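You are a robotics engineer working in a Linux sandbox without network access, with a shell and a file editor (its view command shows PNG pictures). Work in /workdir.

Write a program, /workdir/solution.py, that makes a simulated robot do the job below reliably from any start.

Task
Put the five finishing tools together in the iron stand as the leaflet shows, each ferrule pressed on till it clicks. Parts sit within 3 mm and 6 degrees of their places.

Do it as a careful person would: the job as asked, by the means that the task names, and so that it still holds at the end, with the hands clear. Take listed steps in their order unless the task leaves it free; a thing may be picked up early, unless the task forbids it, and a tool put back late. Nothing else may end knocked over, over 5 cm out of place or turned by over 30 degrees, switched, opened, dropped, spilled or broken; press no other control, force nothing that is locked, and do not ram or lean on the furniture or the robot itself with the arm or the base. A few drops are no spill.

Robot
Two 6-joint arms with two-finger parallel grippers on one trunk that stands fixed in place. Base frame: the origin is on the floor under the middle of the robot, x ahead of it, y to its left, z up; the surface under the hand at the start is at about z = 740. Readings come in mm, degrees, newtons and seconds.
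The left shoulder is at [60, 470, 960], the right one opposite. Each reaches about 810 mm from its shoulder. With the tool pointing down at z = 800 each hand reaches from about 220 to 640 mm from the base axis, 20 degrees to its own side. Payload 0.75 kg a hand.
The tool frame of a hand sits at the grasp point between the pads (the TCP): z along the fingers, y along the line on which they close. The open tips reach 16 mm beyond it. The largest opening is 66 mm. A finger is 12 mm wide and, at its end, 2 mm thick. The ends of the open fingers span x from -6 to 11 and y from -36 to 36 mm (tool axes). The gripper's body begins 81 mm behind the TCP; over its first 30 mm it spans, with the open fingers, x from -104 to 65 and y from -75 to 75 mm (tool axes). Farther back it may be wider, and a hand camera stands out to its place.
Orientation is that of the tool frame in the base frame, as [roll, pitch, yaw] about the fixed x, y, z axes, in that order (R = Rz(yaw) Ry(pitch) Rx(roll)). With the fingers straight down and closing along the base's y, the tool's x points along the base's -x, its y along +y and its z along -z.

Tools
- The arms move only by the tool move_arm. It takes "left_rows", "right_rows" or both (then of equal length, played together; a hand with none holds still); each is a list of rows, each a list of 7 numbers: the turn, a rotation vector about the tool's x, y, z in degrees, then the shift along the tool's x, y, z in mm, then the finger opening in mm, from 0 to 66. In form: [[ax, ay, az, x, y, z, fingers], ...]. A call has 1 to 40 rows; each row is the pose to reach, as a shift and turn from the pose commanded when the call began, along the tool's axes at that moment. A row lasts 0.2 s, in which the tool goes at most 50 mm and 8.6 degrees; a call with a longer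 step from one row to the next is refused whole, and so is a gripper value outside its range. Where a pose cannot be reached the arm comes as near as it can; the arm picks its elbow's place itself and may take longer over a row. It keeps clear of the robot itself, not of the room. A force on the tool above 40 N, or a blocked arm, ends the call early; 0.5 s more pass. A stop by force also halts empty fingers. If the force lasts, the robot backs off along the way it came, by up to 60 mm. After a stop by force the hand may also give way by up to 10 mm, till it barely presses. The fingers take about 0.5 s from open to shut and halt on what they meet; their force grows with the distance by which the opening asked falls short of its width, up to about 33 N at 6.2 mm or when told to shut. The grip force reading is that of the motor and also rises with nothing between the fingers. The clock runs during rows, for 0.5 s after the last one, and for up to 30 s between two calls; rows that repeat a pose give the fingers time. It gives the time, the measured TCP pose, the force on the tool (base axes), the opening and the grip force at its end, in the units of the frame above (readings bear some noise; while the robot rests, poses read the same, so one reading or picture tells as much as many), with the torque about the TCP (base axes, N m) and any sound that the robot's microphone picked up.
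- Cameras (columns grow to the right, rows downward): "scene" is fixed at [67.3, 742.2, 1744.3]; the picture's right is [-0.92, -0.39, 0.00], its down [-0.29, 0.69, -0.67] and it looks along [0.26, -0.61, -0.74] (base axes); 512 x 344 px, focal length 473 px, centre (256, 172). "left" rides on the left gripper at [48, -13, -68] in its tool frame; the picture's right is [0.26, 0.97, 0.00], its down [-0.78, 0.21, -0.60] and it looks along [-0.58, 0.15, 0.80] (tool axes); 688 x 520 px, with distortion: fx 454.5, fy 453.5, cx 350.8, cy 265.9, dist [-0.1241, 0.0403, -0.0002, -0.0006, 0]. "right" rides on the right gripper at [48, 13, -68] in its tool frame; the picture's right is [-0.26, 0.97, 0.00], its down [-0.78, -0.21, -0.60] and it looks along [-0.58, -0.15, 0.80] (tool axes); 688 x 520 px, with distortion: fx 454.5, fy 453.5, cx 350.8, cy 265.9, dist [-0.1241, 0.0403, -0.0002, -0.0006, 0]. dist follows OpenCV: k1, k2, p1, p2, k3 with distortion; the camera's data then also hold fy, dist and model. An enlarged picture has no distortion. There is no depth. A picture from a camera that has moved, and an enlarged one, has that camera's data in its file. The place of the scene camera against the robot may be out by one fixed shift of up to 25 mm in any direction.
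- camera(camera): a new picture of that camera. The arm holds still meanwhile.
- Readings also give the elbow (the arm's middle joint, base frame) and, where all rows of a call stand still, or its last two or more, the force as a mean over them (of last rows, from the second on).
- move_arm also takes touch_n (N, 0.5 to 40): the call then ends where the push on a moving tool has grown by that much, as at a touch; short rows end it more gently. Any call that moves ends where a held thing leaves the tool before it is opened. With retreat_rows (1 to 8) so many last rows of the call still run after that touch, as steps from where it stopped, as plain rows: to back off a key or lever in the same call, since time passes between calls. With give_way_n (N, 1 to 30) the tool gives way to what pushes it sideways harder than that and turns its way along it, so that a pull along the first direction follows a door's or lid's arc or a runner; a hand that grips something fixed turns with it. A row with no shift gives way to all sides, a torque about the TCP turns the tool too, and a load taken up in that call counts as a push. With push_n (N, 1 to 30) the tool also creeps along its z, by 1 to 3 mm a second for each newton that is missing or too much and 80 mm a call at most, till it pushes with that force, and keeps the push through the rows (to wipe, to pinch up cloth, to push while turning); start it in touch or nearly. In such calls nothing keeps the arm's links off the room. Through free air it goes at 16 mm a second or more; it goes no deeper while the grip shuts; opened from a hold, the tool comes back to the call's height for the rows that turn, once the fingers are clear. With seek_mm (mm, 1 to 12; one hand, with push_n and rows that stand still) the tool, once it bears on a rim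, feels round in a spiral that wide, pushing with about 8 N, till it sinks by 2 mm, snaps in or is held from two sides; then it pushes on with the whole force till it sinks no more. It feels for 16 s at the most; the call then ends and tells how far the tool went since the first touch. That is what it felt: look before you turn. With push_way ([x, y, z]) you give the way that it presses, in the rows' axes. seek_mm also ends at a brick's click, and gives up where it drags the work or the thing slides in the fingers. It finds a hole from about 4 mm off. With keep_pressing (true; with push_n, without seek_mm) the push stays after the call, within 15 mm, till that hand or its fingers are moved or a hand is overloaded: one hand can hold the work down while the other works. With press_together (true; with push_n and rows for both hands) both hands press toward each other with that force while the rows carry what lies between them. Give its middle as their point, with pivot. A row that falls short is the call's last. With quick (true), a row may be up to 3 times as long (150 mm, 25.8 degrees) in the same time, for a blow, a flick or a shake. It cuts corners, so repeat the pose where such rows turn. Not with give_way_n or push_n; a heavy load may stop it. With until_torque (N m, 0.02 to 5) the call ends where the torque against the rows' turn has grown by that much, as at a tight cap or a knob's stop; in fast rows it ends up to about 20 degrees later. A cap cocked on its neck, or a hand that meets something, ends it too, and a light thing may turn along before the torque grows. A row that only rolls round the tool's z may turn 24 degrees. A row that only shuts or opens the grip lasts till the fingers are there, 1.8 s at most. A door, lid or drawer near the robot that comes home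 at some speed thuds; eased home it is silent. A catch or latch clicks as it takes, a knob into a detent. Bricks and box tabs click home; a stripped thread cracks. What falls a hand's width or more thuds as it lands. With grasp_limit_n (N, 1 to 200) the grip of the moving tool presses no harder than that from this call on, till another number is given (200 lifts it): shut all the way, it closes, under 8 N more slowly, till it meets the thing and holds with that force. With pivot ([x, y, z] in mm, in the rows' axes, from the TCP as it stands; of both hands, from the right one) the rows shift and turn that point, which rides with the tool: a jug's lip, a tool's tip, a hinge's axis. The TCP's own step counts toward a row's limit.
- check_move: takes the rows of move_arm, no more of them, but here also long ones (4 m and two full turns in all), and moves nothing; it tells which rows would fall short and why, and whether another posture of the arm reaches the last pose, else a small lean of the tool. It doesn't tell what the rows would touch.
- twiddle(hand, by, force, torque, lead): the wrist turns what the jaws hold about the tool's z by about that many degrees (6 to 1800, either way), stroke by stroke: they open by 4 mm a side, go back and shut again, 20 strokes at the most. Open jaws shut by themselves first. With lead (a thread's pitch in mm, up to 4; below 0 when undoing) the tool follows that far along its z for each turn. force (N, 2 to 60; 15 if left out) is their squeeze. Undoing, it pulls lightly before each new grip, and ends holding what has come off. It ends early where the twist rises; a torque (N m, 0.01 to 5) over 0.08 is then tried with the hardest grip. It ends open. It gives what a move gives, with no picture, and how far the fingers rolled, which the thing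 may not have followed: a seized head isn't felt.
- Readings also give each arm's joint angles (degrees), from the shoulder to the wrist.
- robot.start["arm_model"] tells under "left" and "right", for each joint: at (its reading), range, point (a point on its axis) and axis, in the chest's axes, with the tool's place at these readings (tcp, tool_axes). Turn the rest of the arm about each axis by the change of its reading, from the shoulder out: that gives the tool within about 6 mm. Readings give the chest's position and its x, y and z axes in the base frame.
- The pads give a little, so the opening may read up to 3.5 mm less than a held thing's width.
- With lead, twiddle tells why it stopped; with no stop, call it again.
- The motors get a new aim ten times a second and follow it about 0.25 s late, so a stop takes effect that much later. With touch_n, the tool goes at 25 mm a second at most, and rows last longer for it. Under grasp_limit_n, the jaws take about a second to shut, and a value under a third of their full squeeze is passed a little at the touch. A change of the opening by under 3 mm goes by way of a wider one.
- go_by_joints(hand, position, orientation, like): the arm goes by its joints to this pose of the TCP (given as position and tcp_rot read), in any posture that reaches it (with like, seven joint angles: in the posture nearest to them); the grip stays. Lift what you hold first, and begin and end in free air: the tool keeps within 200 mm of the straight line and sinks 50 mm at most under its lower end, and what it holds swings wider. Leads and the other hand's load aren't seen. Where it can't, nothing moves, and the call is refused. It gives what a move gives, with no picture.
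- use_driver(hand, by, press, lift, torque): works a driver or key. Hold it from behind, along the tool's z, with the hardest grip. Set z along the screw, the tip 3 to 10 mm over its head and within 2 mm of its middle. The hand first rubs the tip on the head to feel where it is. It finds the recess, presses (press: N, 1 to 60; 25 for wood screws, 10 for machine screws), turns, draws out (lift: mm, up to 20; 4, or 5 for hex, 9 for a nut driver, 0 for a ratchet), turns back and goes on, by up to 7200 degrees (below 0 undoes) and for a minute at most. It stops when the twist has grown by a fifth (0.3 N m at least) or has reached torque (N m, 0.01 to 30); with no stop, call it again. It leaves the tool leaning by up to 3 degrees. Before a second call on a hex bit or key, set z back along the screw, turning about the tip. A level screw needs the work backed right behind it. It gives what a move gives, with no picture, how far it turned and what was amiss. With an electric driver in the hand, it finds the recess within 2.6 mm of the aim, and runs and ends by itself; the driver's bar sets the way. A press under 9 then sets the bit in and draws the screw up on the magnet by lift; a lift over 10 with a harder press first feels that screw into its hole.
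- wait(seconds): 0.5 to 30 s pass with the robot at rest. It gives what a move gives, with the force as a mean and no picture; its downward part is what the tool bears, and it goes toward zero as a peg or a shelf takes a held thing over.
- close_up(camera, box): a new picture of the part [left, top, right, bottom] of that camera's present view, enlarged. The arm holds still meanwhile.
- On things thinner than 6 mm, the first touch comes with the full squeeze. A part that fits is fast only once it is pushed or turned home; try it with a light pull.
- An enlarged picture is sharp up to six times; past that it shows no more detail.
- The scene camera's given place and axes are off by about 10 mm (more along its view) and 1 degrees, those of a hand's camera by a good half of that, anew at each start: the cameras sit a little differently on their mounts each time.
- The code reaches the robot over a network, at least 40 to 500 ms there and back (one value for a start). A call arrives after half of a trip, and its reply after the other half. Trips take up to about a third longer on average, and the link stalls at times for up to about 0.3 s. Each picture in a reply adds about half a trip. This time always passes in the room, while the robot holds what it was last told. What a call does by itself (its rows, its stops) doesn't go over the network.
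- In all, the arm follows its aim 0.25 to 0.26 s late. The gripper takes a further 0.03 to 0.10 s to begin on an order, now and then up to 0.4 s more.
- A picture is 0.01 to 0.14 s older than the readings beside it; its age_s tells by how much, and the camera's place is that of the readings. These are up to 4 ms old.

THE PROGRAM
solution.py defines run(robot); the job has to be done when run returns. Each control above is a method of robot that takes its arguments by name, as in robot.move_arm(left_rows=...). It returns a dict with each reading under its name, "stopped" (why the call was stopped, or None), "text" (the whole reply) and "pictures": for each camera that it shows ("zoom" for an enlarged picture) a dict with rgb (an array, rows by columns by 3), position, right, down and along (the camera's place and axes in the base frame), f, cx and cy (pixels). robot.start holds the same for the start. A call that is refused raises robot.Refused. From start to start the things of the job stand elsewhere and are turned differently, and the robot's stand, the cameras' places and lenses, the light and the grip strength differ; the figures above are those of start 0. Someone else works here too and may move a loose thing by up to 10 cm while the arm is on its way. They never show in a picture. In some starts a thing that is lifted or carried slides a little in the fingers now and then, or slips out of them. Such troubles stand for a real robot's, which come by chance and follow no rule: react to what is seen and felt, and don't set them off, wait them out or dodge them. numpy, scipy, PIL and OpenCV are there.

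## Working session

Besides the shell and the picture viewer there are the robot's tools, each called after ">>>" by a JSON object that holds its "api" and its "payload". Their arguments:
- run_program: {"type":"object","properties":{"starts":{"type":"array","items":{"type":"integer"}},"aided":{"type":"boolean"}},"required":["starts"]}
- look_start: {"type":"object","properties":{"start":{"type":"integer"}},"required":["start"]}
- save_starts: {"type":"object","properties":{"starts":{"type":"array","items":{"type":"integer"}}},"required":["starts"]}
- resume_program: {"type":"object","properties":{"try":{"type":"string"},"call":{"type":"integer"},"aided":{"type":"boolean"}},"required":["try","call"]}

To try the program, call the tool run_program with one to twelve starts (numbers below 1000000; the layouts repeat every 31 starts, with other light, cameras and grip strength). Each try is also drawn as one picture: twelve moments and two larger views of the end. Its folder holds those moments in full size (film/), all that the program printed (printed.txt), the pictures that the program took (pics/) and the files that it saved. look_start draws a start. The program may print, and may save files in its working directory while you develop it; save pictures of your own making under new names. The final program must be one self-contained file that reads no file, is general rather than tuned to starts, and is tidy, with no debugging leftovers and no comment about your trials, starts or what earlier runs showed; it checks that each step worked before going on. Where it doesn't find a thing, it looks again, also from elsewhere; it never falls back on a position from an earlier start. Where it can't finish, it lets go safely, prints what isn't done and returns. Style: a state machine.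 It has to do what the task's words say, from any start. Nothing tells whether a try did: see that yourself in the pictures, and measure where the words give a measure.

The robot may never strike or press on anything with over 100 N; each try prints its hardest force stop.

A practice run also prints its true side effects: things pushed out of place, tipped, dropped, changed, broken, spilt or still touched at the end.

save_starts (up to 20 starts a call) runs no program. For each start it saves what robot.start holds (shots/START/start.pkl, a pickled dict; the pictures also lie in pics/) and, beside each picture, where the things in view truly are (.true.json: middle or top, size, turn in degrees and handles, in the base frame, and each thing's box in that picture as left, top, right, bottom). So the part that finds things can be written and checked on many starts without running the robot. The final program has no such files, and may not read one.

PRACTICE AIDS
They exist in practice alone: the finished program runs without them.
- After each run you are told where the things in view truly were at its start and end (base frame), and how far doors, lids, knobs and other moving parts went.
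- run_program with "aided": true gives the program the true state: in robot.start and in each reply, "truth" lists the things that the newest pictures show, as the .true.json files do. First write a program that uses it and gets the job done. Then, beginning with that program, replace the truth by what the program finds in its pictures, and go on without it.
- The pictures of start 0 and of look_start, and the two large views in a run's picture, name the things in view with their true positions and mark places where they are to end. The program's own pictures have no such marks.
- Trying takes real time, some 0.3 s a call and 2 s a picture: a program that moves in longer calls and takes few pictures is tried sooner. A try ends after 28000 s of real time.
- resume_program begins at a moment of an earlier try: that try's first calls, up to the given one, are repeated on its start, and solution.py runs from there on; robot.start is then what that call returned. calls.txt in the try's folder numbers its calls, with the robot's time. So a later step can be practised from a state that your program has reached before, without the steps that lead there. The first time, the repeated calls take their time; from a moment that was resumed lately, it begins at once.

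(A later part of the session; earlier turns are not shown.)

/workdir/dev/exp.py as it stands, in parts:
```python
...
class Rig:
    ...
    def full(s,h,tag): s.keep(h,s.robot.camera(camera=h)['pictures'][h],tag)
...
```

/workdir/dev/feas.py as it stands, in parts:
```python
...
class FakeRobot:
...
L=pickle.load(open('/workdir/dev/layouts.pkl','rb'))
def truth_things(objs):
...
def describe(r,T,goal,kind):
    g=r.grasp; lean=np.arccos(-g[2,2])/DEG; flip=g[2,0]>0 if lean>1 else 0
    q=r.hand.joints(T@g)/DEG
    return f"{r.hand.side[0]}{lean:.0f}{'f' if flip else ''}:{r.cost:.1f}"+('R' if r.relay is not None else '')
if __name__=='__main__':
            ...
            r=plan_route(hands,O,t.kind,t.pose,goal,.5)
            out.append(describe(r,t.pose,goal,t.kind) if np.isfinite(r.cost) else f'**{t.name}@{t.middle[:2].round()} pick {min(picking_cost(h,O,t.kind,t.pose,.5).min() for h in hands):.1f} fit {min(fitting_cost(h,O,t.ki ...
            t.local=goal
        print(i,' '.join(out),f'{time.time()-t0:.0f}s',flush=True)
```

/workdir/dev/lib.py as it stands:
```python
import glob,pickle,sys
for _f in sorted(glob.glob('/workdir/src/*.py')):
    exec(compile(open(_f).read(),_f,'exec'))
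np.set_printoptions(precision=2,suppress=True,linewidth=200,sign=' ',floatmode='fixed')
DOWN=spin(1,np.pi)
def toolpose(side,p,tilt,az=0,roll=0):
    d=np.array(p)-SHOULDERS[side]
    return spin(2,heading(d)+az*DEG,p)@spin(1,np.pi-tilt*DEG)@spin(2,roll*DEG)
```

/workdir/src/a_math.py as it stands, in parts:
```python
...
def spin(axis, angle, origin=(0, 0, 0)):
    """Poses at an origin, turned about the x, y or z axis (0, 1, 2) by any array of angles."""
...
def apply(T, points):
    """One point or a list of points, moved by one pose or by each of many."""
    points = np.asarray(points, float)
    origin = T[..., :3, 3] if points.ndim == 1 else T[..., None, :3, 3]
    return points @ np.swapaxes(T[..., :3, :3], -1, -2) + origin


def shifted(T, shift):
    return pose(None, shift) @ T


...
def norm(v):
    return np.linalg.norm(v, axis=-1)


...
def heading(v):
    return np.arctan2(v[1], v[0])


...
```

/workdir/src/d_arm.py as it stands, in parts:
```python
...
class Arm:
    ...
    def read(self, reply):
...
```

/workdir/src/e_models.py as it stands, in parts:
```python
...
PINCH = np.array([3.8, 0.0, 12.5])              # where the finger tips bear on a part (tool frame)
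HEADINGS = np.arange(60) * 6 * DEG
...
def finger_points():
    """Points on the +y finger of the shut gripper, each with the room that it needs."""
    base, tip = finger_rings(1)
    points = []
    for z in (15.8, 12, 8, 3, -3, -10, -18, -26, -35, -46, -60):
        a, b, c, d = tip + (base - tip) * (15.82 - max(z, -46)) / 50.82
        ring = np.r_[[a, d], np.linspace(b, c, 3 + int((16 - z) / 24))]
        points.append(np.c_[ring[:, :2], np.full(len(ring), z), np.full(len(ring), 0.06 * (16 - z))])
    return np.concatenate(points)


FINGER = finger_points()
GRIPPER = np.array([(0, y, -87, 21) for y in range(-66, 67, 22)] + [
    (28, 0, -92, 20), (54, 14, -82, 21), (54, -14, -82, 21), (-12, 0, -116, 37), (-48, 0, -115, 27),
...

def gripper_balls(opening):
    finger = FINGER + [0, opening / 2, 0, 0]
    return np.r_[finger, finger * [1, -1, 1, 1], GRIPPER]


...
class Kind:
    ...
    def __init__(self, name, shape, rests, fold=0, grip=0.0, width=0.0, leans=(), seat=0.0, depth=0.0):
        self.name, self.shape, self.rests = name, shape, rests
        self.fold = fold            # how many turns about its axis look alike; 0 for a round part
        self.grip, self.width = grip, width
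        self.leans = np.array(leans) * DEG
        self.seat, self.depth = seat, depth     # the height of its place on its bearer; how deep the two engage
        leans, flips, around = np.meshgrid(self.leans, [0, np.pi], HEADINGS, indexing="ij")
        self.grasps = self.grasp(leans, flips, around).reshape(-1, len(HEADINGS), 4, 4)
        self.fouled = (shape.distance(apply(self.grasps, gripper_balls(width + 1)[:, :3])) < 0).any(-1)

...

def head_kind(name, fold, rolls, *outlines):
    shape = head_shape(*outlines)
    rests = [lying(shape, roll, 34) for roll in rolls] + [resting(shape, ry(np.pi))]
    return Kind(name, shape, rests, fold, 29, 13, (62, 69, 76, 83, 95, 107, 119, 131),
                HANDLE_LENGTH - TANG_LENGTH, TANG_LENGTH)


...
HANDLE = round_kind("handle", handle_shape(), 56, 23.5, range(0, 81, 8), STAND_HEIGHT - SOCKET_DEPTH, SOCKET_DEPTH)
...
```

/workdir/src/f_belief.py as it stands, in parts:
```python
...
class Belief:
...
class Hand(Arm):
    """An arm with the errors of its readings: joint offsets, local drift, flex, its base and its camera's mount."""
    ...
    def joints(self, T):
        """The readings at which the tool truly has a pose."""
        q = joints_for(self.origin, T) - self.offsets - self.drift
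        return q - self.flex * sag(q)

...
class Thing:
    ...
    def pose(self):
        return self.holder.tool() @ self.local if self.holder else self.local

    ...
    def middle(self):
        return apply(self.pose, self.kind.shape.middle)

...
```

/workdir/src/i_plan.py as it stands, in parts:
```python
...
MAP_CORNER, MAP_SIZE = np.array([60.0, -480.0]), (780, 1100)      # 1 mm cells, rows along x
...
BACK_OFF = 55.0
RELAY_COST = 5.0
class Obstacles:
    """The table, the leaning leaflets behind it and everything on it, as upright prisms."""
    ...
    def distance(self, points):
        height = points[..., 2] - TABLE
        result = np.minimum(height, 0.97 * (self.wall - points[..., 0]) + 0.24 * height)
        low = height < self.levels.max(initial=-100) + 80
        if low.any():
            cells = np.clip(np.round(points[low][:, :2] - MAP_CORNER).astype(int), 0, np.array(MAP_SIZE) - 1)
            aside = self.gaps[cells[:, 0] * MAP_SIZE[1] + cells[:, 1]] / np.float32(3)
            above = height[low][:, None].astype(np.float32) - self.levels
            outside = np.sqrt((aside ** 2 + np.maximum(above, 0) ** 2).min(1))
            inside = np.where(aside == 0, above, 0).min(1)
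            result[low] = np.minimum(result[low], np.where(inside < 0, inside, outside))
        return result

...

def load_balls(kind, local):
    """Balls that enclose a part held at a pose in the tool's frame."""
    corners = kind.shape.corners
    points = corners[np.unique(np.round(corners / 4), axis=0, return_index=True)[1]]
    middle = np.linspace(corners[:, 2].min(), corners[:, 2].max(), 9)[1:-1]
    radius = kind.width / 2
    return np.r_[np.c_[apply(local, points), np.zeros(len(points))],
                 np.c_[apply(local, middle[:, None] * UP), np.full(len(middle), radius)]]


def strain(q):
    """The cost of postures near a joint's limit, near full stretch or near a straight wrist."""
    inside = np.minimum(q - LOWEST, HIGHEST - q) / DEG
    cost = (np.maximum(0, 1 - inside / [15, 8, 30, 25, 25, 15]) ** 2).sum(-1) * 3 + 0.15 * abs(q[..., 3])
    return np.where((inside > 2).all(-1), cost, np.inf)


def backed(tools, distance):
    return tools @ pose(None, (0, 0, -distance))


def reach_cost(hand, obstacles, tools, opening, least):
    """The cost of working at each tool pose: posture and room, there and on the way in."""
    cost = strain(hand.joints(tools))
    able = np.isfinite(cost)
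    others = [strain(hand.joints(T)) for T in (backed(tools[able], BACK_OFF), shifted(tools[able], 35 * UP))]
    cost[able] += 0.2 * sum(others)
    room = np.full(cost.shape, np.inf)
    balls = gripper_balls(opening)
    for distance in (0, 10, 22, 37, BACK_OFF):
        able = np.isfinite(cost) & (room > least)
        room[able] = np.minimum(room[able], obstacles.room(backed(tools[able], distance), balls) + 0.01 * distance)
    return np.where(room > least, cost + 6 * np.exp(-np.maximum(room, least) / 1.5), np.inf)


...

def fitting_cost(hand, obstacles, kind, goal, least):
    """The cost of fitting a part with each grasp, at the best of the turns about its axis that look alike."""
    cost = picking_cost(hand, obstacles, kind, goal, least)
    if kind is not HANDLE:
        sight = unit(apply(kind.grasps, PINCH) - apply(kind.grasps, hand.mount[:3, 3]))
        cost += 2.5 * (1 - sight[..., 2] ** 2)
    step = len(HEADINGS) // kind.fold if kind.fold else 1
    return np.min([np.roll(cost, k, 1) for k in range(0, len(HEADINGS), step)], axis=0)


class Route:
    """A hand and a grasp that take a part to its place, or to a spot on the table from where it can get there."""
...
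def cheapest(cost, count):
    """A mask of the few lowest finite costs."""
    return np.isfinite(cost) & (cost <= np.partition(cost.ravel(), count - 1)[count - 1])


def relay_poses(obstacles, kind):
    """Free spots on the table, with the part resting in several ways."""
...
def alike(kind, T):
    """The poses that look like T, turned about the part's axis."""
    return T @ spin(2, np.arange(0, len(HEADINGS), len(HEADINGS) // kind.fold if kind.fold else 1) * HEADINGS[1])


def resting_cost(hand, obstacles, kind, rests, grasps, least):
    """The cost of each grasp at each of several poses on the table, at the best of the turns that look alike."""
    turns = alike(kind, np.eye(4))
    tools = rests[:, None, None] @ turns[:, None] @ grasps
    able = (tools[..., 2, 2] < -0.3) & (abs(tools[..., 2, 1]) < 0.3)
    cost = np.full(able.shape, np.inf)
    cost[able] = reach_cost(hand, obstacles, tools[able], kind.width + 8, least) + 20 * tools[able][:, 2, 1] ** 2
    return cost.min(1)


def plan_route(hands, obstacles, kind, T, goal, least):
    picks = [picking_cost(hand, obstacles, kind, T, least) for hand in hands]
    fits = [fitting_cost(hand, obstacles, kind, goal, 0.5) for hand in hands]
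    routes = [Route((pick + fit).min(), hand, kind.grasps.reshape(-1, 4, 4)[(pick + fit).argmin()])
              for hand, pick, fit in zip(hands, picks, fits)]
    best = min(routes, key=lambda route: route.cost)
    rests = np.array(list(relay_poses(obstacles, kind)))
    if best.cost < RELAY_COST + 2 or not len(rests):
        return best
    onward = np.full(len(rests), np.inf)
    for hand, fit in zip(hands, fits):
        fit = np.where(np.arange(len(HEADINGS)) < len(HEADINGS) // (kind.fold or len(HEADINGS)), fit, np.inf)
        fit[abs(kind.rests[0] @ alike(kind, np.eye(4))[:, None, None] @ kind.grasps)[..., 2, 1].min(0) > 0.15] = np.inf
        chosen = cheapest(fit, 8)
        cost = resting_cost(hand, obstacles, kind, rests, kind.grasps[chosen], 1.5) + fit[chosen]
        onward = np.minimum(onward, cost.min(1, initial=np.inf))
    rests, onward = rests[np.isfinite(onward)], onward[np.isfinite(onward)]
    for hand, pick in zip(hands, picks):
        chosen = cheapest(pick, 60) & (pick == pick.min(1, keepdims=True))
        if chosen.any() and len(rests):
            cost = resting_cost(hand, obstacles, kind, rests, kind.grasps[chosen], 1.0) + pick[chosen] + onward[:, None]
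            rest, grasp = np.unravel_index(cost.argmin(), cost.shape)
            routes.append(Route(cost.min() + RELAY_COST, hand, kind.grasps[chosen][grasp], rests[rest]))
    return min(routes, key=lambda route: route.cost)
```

```bash
cd /workdir; python3 - <<'E'
p='/workdir/src/e_models.py'; s=open(p).read()
a=s.index("GRIPPER = "); b=s.index("def gripper_balls")
s=s[:a]+'''GRIPPER = np.array([(x, y, -89, 16) for x in (-7, 9) for y in range(-65, 66, 13)]
                   + [(x, y, z, 17) for x, z in ((-100, -122), (-87, -116), (-73, -110)) for y in (-13, 0, 13)]
                   + [(26, 0, -94, 16), (42, 0, -90, 17), (56, 14, -82, 19), (56, -14, -82, 19), (-12, 0, -118, 34),
                      (-48, 0, -115, 23), (-90, 0, -135, 28), (0, 0, -152, 45), (0, 0, -200, 48)], float)


'''+s[b:]
s=s.replace("0.06 * (16 - z)","0.05 * (16 - z)")
open(p,'w').write(s)
p='/workdir/src/i_plan.py'; s=open(p).read()
s=s.replace("result = np.minimum(height, 0.97 * (self.wall - points[..., 0]) + 0.24 * height)","result = 0.97 * (self.wall - points[..., 0]) + 0.24 * height")
s=s.replace('''def load_balls''','''def headroom(tools, balls):
    """The same for the table."""
    return (tools[..., 2, :3] @ balls[:, :3].T + tools[..., 2, 3:] - balls[:, 3]).min(-1) - TABLE


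def load_balls''')
a=s.index("def reach_cost"); b=s.index("def fitting_cost")
s=s[:a]+'''def reach_cost(hand, obstacles, tools, width, least):
    """The cost of gripping at each tool pose: posture and room, there and on the way in."""
    low = headroom(tools, gripper_balls(width - 1))
    cost = np.where(low > -1.3, strain(hand.joints(tools)) + 2 * np.exp(-np.maximum(low, -2) / 1.2), np.inf)
    able = np.isfinite(cost)
    others = [strain(hand.joints(T)) for T in (backed(tools[able], BACK_OFF), shifted(tools[able], 35 * UP))]
    cost[able] += 0.2 * sum(others)
    room = np.full(cost.shape, np.inf)
    balls = gripper_balls(width + 6)
    for distance in (0, 10, 22, 37, BACK_OFF):
        able = np.isfinite(cost) & (room > least)
        room[able] = np.minimum(room[able], obstacles.room(backed(tools[able], distance), balls) + 0.01 * distance)
    return np.where(room > least, cost + 6 * np.exp(-np.maximum(room, least) / 1.5), np.inf)


def picking_cost(hand, obstacles, kind, T, least, cant=0.0):
    """The cost of each grasp of a part at a pose. With a cant, the fingers close askew to the part's axis."""
    tools = T @ kind.canted(cant)
    able = (tools[..., 2, 2] < -0.05) & (abs(tools[..., 2, 1]) < 0.72) & ~kind.fouled
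    cost = np.full(able.shape, np.inf)
    width = kind.width + 12 * abs(cant)
    cost[able] = reach_cost(hand, obstacles, tools[able], width, least) + 6 * tools[able][:, 2, 1] ** 2 + 8 * abs(cant)
    return cost


'''+s[b:]
s=s.replace("kind.width + 8, least","kind.width, least")
a=s.index("def plan_route")
s=s[:a]+'''def onward_cost(hands, obstacles, kind, rests, fits):
    """The cost of bringing a part from each of several poses on the table to its place."""
    onward = np.full(len(rests), np.inf)
    skew = abs((kind.rests[0] @ alike(kind, np.eye(4))[:, None, None] @ kind.grasps)[..., 2, 1]).min(0)
    distinct = np.arange(len(HEADINGS)) < len(HEADINGS) // (kind.fold or len(HEADINGS))
    for hand, fit in zip(hands, fits):
        chosen = cheapest(np.where(distinct & (skew < 0.3), fit + 10 * skew ** 2, np.inf), 8)
        cost = resting_cost(hand, obstacles, kind, rests, kind.grasps[chosen], 1.5) + fit[chosen]
        onward = np.minimum(onward, cost.min(1, initial=np.inf))
    return onward


def plan_route(hands, obstacles, kind, T, goal, least):
    fits = [fitting_cost(hand, obstacles, kind, goal, 0.5) for hand in hands]
    picks, routes = [], []
    for cant in np.array([0, 10, -10, 20, -20]) * DEG:
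        for hand, fit in zip(hands, fits):
            pick, grasps = picking_cost(hand, obstacles, kind, T, least, cant), kind.canted(cant)
            picks.append((hand, pick, grasps))
            routes.append(Route((pick + fit).min(), hand, grasps.reshape(-1, 4, 4)[(pick + fit).argmin()]))
        if min(route.cost for route in routes) < 5:
            break
    rests = np.array(list(relay_poses(obstacles, kind)))
    if min(route.cost for route in routes) > RELAY_COST + 2 and len(rests):
        onward = onward_cost(hands, obstacles, kind, rests, fits)
        rests, onward = rests[np.isfinite(onward)], onward[np.isfinite(onward)] + RELAY_COST
        for hand, pick, grasps in sorted(picks, key=lambda option: option[1].min()):
            chosen = cheapest(np.where(pick == pick.min(1, keepdims=True), pick, np.inf), 6)
            if len(rests) and pick.min() + onward.min() + 0.5 < min(route.cost for route in routes):
                cost = resting_cost(hand, obstacles, kind, rests, kind.grasps[chosen], 1) + pick[chosen] + onward[:, None]
                rest, grasp = np.unravel_index(cost.argmin(), cost.shape)
                routes.append(Route(cost.min(), hand, grasps[chosen][grasp], rests[rest]))
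    return min(routes, key=lambda route: route.cost)
'''
open(p,'w').write(s)
p='/workdir/src/e_models.py'; s=open(p).read()
a=s.index("        leans, flips, around"); b=s.index("def head_kind")
s=s[:a]+'''        self.grasps = self.canted(0.0)
        self.fouled = (shape.distance(apply(self.grasps, gripper_balls(width + 1)[:, :3])) < 0).any(-1)

    def canted(self, cant):
        """Tool poses in the part's frame: for each lean from its axis, camera below or above, from every side."""
        hands = spin(0, cant) @ spin(1, np.pi - self.leans)[:, None] @ spin(2, np.array([0, np.pi])) @ pose(None, -PINCH)
        return spin(2, HEADINGS, (0, 0, self.grip)) @ hands.reshape(-1, 1, 4, 4)


'''+s[b:]
open(p,'w').write(s)
p='/workdir/dev/feas.py'; s=open(p).read()
s=s.replace("""+('R' if r.relay is not None else '')""","""+('R' if r.relay is not None else '')+(f'c{np.arcsin(g[2,1])/DEG:.0f}' if abs(g[2,1])>.01 else '')+(f's{np.arcsin(abs((T@g)[2,1]))/DEG:.0f}' if abs((T@g)[2,1])>.25 else '')""")
s=s.replace("""            t.local=goal""","""            if r.cost>14:
                early=[u for u in things if u is not t and u.kind is not HANDLE and u.pose[2,3]<770]
                O=Obstacles(early,np.zeros(MAP_SIZE,np.uint8),wall); r=plan_route(hands,O,t.kind,t.pose,goal,.5); out.append('[early '+describe(r,t.pose,goal,t.kind)+']')
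            elif r.cost<6 and r.relay is None: out.pop()
            t.local=goal""")
s=s.replace("""pick {min(picking_cost(h,O,t.kind,t.pose,.5).min() for h in hands):.1f} fit {min(fitting_cost(h,O,t.kind,goal,.5).min() for h in hands):.1f}""","").replace("+25,620","+45,620")
open(p,'w').write(s)
E
cd dev; OMP_NUM_THREADS=1 python3 feas.py
```

```text
0 l23f:6.0c-10 3s
1 **ring@[575.00 -49.00] ** [early r107:8.6R] r95f:8.3R 6s
2 r69f:7.1c-10 3s
3 r95:8.7R 3s
4 r62f:8.5Rs18 r95f:8.8R 4s
5 r119f:10.7R 4s
6 **star@[617.00 -65.00] ** [early l62:infs79] l62f:6.1s35 **cross@[ 587.00   26.00] ** [early l62:infs78] l76f:9.8s30 3s
7  3s
8 **ring@[570.00 -19.00] ** [early r62f:4.6s23] r83f:8.8s24 5s
9 **ferrule@[ 578.00   61.00] ** [early l28f:2.5] **cross@[576.00 -23.00] ** [early r107:13.3Rc10] 4s
10 l83f:6.6s29 **bar@[ 634.00   98.00] ** [early l64f:7.4c-20] 3s
11 r76:7.8R r83f:7.6R r95f:8.6R r76:7.6R l83f:7.5s24 5s
12 r64f:6.2c20 3s
13 **ferrule@[ 630.00  132.00] ** [early l28f:1.9] l62f:8.1s18 3s
14 r119f:8.9R r69f:7.6s18 4s
15 **star@[ 583.00   48.00] ** [early l62:infs79] r131f:10.9R 3s
16 r34f:14.1c-20s20 [early r28f:1.0] 4s
17  2s
18 r106f:17.9Rc-20 [early r106f:16.4Rc-20] **triangle@[561.00 -48.00] ** [early l62:infs87] 4s
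19 l76f:9.8c-10 **triangle@[617.00 -24.00] ** [early l62:infs87] 3s
20 r76f:7.2s18 r64:17.9Rc20 [early r64:16.5Rc20] 3s
21 **ferrule@[ 577.00   45.00] ** [early l28:4.7] 4s
22 r36f:6.4c10 l83:6.5c-10s15 r107:7.9R 4s
23 l107f:7.9R l62f:9.0s18 5s
24 r107f:9.2R r83f:7.2 4s
25 r69f:7.2s18 3s
26 **ferrule@[ 581.00    7.00] ** [early l35f:2.1] l107f:9.3R 4s
27 **ferrule@[ 624.00   31.00] ** [early l0:inf] **ferrule@[592.00 -27.00] ** [early r34f:13.9c-20s20] r76:7.7R r69f:7.7s18 **cross@[ 630.00  147.00] ** [early l83:4.3s23] 5s
28 r83f:7.7R **cross@[ 595.00   65.00] ** [early l62:infs77] 4s
29 r76f:7.9R r119f:10.6R 4s
30 r42f:10.1R r76:7.7R 4s
```

```bash
cd /workdir/dev; cat > /tmp/t1.py <<'E'
import sys; sys.path.insert(0,'/workdir/dev')
from feas import *
B=Belief(); R=FakeRobot(0); hands=[Hand(R,s,B) for s in SHOULDERS]
for i,xy in [(6,(617,-65)),(6,(587,26)),(15,(583,48)),(18,(561,-48)),(19,(617,-24)),(27,(624,31)),(27,(592,-27)),(28,(595,65)),(18,(666,-214)),(20,(691,-180)),(9,(576,-23))]:
    things=truth_things(L[i]); st=things[0]; t=min(things,key=lambda t:norm(t.middle[:2]-xy))
    print(i,t.name,t.middle,'az',round(heading(t.pose[:3,2])/DEG),'stand',st.middle[:2],[(u.name,(u.middle-t.middle)[:2].round().tolist()) for u in things if u is not t and norm(u.middle-t.middle)<90])
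    for tag,th,wall in(('none',[],2000),('stand',[st],2000),('all',[u for u in things if u is not t and u.kind is not HANDLE],2000),('wall',[st],max(max(t.middle[0] for t in things)+45,620))):
        O=Obstacles(th,np.zeros(MAP_SIZE,np.uint8),wall); s=''
        for h in hands:
            best=min(((c:=picking_cost(h,O,t.kind,t.pose,.5,k*DEG)).min(),k,c.argmin()) for k in(0,10,-10,20,-20,30,-30))
            T=t.pose@t.kind.canted(best[1]*DEG).reshape(-1,4,4)[best[2]]
            s+=f" {h.side} {best[0]:.1f}"+(f" cant {best[1]} tilt {np.arccos(-T[2,2])/DEG:.0f} skew {np.arcsin(T[2,1])/DEG:.0f} q {(h.joints(T)/DEG).round().astype(int)}" if best[0]<99 else '')
        print('   ',tag,s)
E
OMP_NUM_THREADS=1 python3 /tmp/t1.py
```

```text
6 star [617.00 -65.00 748.77] az -178 stand [ 560.00  180.00] [('ferrule', [2.0, -77.0])]
    none  left inf right 5.1 cant 0 tilt 38 skew 35 q [ 31  64  49  30  37  21]
    stand  left inf right 5.1 cant 0 tilt 38 skew 35 q [ 31  64  49  30  37  21]
    all  left inf right 5.1 cant 0 tilt 38 skew 35 q [ 31  64  49  30  37  21]
    wall  left inf right 5.1 cant 0 tilt 38 skew 35 q [ 31  64  49  30  37  21]
6 cross [ 587.00   26.00  748.69] az -55 stand [ 560.00  180.00] []
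    none  left 0.8 cant 0 tilt 41 skew -0 q [-37  62  54 -28  27  39] right inf
    stand  left 7.7 cant 10 tilt 32 skew -19 q [ -42   65   45   13   39 -164] right inf
    all  left 7.7 cant 10 tilt 32 skew -19 q [ -42   65   45   13   39 -164] right inf
    wall  left 7.7 cant 10 tilt 32 skew -19 q [ -42   65   45   13   39 -164] right inf
15 star [ 583.00   48.00  748.77] az 158 stand [ 504.00   73.00] [('stand', [-79.0, 25.0]), ('white handle', [-12.0, -61.0]), ('ferrule', [-18.0, 73.0])]
    none  left inf right inf
    stand  left inf right inf
    all  left inf right inf
    wall  left inf right inf
18 triangle [561.00 -48.00 750.53] az 91 stand [ 510.00   30.00] []
    none  left inf right 2.0 cant 0 tilt 23 skew 12 q [  37   63   46   12   50  119]
    stand  left inf right inf
    all  left inf right inf
    wall  left inf right inf
19 triangle [617.00 -24.00 750.53] az 105 stand [ 526.00   75.00] [('red handle', [-2.0, 65.0])]
    none  left inf right inf
    stand  left inf right inf
    all  left inf right inf
    wall  left inf right inf
27 ferrule [ 624.00   31.00  746.75] az 0 stand [ 538.00   82.00] [('ferrule', [-32.0, -58.0])]
    none  left 3.1 cant 0 tilt 49 skew 0 q [-33  66  51 -46  22  57] right inf
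    stand  left inf right inf
    all  left inf right inf
    wall  left inf right inf
27 ferrule [592.00 -27.00 746.75] az 0 stand [ 538.00   82.00] [('ferrule', [32.0, 58.0])]
    none  left inf right 0.9 cant 0 tilt 35 skew 0 q [  42   63   50  -13   33 -159]
    stand  left inf right 9.3 cant 20 tilt 34 skew 20 q [40 65 47 -1 35 39]
    all  left inf right 9.3 cant 20 tilt 34 skew 20 q [40 65 47 -1 35 39]
    wall  left inf right 9.3 cant 20 tilt 34 skew 20 q [40 65 47 -1 35 39]
28 cross [ 595.00   65.00  748.31] az 89 stand [ 523.00   47.00] [('stand', [-72.0, -18.0])]
    none  left 1.7 cant 0 tilt 27 skew 23 q [-37  63  48  -1  42  63] right inf
    stand  left inf right inf
    all  left inf right inf
    wall  left inf right inf
18 bar [ 666.00 -214.00  746.50] az 100 stand [ 510.00   30.00] []
    none  left inf right 3.2 cant 0 tilt 24 skew 24 q [ 23  61  51  -1  44 102]
    stand  left inf right 3.2 cant 0 tilt 24 skew 24 q [ 23  61  51  -1  44 102]
    all  left inf right 3.2 cant 0 tilt 24 skew 24 q [ 23  61  51  -1  44 102]
    wall  left inf right 3.2 cant 0 tilt 24 skew 24 q [ 23  61  51  -1  44 102]
20 triangle [ 691.00 -180.00  750.53] az -107 stand [ 553.00   56.00] []
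    none  left inf right 5.9 cant 0 tilt 34 skew 24 q [  22   64   48   10   35  116]
    stand  left inf right 5.9 cant 0 tilt 34 skew 24 q [  22   64   48   10   35  116]
    all  left inf right 5.9 cant 0 tilt 34 skew 24 q [  22   64   48   10   35  116]
    wall  left inf right 5.9 cant 0 tilt 34 skew 24 q [  22   64   48   10   35  116]
9 cross [576.00 -23.00 748.31] az 46 stand [ 510.00   30.00] [('stand', [-66.0, 53.0]), ('ferrule', [2.0, 84.0])]
    none  left 5.9 cant 0 tilt 42 skew 41 q [-45  66  48   8  25  91] right 1.3 cant 0 tilt 44 skew 12 q [ 36  61  58  42  26 -41]
    stand  left inf right 7.0 cant 10 tilt 30 skew 2 q [41 66 42 -1 42  6]
    all  left inf right 7.0 cant 10 tilt 30 skew 2 q [41 66 42 -1 42  6]
    wall  left inf right 7.0 cant 10 tilt 30 skew 2 q [41 66 42 -1 42  6]
```

```bash
cd /workdir/dev; cat > /tmp/t2.py <<'E'
import sys; sys.path.insert(0,'/workdir/dev')
from feas import *
B=Belief(); R=FakeRobot(0); hands=[Hand(R,s,B) for s in SHOULDERS]
rng=np.random.default_rng(0)
def score(h,O,t,P,hh,w):
    G=spin(2,P[:,0],(0,0,hh))@spin(0,P[:,1])@spin(1,np.pi-P[:,2])@spin(2,P[:,3])@pose(None,-PINCH)
    T=t.pose@G; q=h.joints(T)/DEG
    ok=(q[:,1]<69.5)&(abs(q[:,3])<173)&(q[:,4]>5)&(abs(q[:,5])<173)&(T[:,2,2]<0)&(abs(T[:,2,1])<.72)
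    s=np.full(len(P),-99.)
    b=gripper_balls(w+4); b[:130,3]=0; b[130:,3]-=4; b=b[~((b[:,0]==56)&(b[:,1]*h.mount[1,3]<0))]
    b2=gripper_balls(w-1); b2[:130,3]=0; b2[130:,3]-=4
    s[ok]=np.minimum(O.room(T[ok],b),np.where(headroom(T[ok],b2)>-1.3,50,-50))
    return s,T,q
for i,xy in [(6,(587,26)),(15,(583,48)),(18,(561,-48)),(19,(617,-24)),(27,(624,31)),(27,(592,-27)),(28,(595,65)),(9,(576,-23))]:
    things=truth_things(L[i]); st=things[0]; t=min(things,key=lambda t:norm(t.middle[:2]-xy))
    print(i,t.name,t.middle,'az',round(heading(t.pose[:3,2])/DEG),'stand',st.middle[:2])
    O=Obstacles([st],np.zeros(MAP_SIZE,np.uint8),2000)
    for h in hands:
      for cant in(0,20,40):
        out=''
        for hh,w,lo,hi in ([(8.5,19.7,0,80)] if t.kind is FERRULE else [(29,13,60,140),(24,13,35,145),(34,13,80,150),(46.5,26,0,120)]):
            n=30000; P=np.c_[rng.uniform(-np.pi,np.pi,n),rng.uniform(-cant,cant,n)*DEG,rng.uniform(lo,hi,n)*DEG,rng.integers(0,2,n)*np.pi]
            s,T,q=score(h,O,t,P,hh,w); k=s.argmax()
            if s[k]>-8: out+=f" | h{hh}: {s[k]:.1f} c{P[k,1]/DEG:.0f} b{P[k,2]/DEG:.0f}{'f' if P[k,3] else ''} t{np.arccos(-T[k,2,2])/DEG:.0f} s{np.arcsin(T[k,2,1])/DEG:.0f}"
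        if out: print('   ',h.side,cant,out)
E
OMP_NUM_THREADS=1 python3 /tmp/t2.py
```

```text
6 cross [ 587.00   26.00  748.69] az -55 stand [ 560.00  180.00]
    left 0  | h29: 8.6 c0 b108 t48 s37 | h24: 5.7 c0 b105 t44 s34 | h34: 11.9 c0 b113 t55 s43 | h46.5: 18.0 c0 b116 t54 s39
    left 20  | h29: 14.0 c15 b109 t48 s44 | h24: 11.1 c16 b106 t44 s41 | h34: 15.8 c18 b114 t49 s45 | h46.5: 17.0 c13 b115f t50 s-42
    left 40  | h29: 14.3 c23 b109 t45 s43 | h24: 11.2 c24 b106 t38 s36 | h34: 16.9 c22 b109 t43 s40 | h46.5: 16.3 c9 b114f t52 s-43
    right 0  | h29: 22.7 c0 b61f t47 s-46 | h24: 17.7 c0 b68f t43 s-43 | h34: 26.3 c0 b81 t45 s44 | h46.5: 37.3 c0 b69 t45 s45
    right 20  | h29: 25.7 c19 b67f t51 s-46 | h24: 21.3 c20 b72 t48 s45 | h34: 29.3 c18 b86 t44 s44 | h46.5: 42.7 c17 b69 t41 s37
    right 40  | h29: 27.0 c28 b70f t45 s-38 | h24: 22.7 c28 b85 t45 s43 | h34: 31.0 c24 b84 t47 s46 | h46.5: 43.7 c21 b62f t45 s-36
15 star [ 583.00   48.00  748.77] az 158 stand [ 504.00   73.00]
    left 0  | h29: 33.1 c0 b63f t32 s-28 | h24: 31.2 c0 b61f t31 s-27 | h46.5: 23.3 c0 b69f t39 s-38
    left 20  | h29: 33.2 c1 b64f t33 s-30 | h24: 34.9 c-6 b62f t32 s-30 | h46.5: 22.2 c4 b69f t42 s-41
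    left 40  | h29: 32.7 c-1 b63f t37 s-35 | h24: 33.2 c-5 b60f t27 s-23 | h46.5: 23.0 c-4 b69f t34 s-33
    right 40  | h29: -2.1 c-39 b65f t51 s35
18 triangle [561.00 -48.00 750.53] az 91 stand [ 510.00   30.00]
    right 0  | h29: -2.7 c0 b117 t30 s-3 | h24: -2.7 c0 b116 t29 s-3 | h34: -3.4 c0 b119 t32 s-3
    right 20  | h29: -0.9 c-13 b122f t34 s8 | h24: 0.5 c-9 b119 t31 s-6 | h34: -1.1 c-13 b121f t33 s11
    right 40  | h29: 1.4 c38 b134f t36 s-26 | h24: 1.6 c37 b133 t36 s24 | h34: 2.1 c37 b135 t38 s25
19 triangle [617.00 -24.00 750.53] az 105 stand [ 526.00   75.00]
    right 20  | h29: 1.0 c-16 b112f t42 s40 | h24: 1.0 c-19 b105f t38 s38
    right 40  | h29: 9.0 c-38 b123f t43 s43 | h24: 10.3 c-39 b118f t40 s40 | h34: 2.0 c-35 b118f t46 s45
27 ferrule [ 624.00   31.00  746.75] az 0 stand [ 538.00   82.00]
    left 0  | h8.5: 4.0 c0 b37f t37 s0
    left 20  | h8.5: 11.8 c-16 b35f t38 s16
    left 40  | h8.5: 16.2 c-18 b32f t36 s18
27 ferrule [592.00 -27.00 746.75] az 0 stand [ 538.00   82.00]
    left 20  | h8.5: -2.2 c-20 b41 t45 s-20
    left 40  | h8.5: -2.9 c-19 b42 t45 s-19
    right 0  | h8.5: -0.5 c0 b48 t48 s0
    right 20  | h8.5: 7.3 c19 b26 t32 s19
    right 40  | h8.5: 15.3 c36 b6 t37 s36
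28 cross [ 595.00   65.00  748.31] az 89 stand [ 523.00   47.00]
    left 0  | h29: 7.7 c0 b61 t22 s-15 | h24: 8.5 c0 b49f t30 s12 | h34: 0.4 c0 b81 t28 s-28 | h46.5: 8.8 c0 b53f t25 s8
    left 20  | h29: 7.8 c4 b61 t22 s-17 | h24: 9.4 c10 b37f t39 s18 | h34: 0.3 c-16 b81 t28 s-28 | h46.5: 16.4 c-19 b9 t56 s45
    left 40  | h29: 8.7 c1 b61 t21 s-15 | h24: 9.5 c6 b47 t31 s-14 | h34: -0.0 c1 b81 t29 s-28 | h46.5: 30.0 c-34 b4f t43 s-41
9 cross [576.00 -23.00 748.31] az 46 stand [ 510.00   30.00]
    left 0  | h29: -3.7 c0 b72 t39 s-39 | h34: -8.0 c0 b84 t37 s-35 | h46.5: 2.5 c0 b71 t40 s-40
    left 20  | h29: -1.0 c18 b73 t40 s-37 | h24: -1.4 c20 b70 t40 s-37 | h34: -3.2 c18 b81 t37 s-32 | h46.5: 6.6 c17 b77 t38 s-34
    left 40  | h29: 10.1 c35 b66 t40 s-32 | h24: 10.4 c36 b59 t46 s-36 | h34: 4.6 c31 b80 t40 s-29 | h46.5: 21.8 c36 b65 t41 s-33
    right 0  | h29: 10.3 c0 b109 t36 s16 | h24: 8.7 c0 b109 t37 s19 | h34: 12.0 c0 b109 t35 s14 | h46.5: 12.1 c0 b119f t50 s-26
    right 20  | h29: 19.0 c20 b112 t39 s31 | h24: 15.9 c18 b111 t40 s31 | h34: 16.9 c19 b108 t31 s17 | h46.5: 20.4 c19 b117f t43 s-31
    right 40  | h29: 23.1 c35 b115 t39 s36 | h24: 20.6 c28 b116 t43 s39 | h34: 24.0 c32 b120 t44 s40 | h46.5: 24.7 c35 b116 t34 s22
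```

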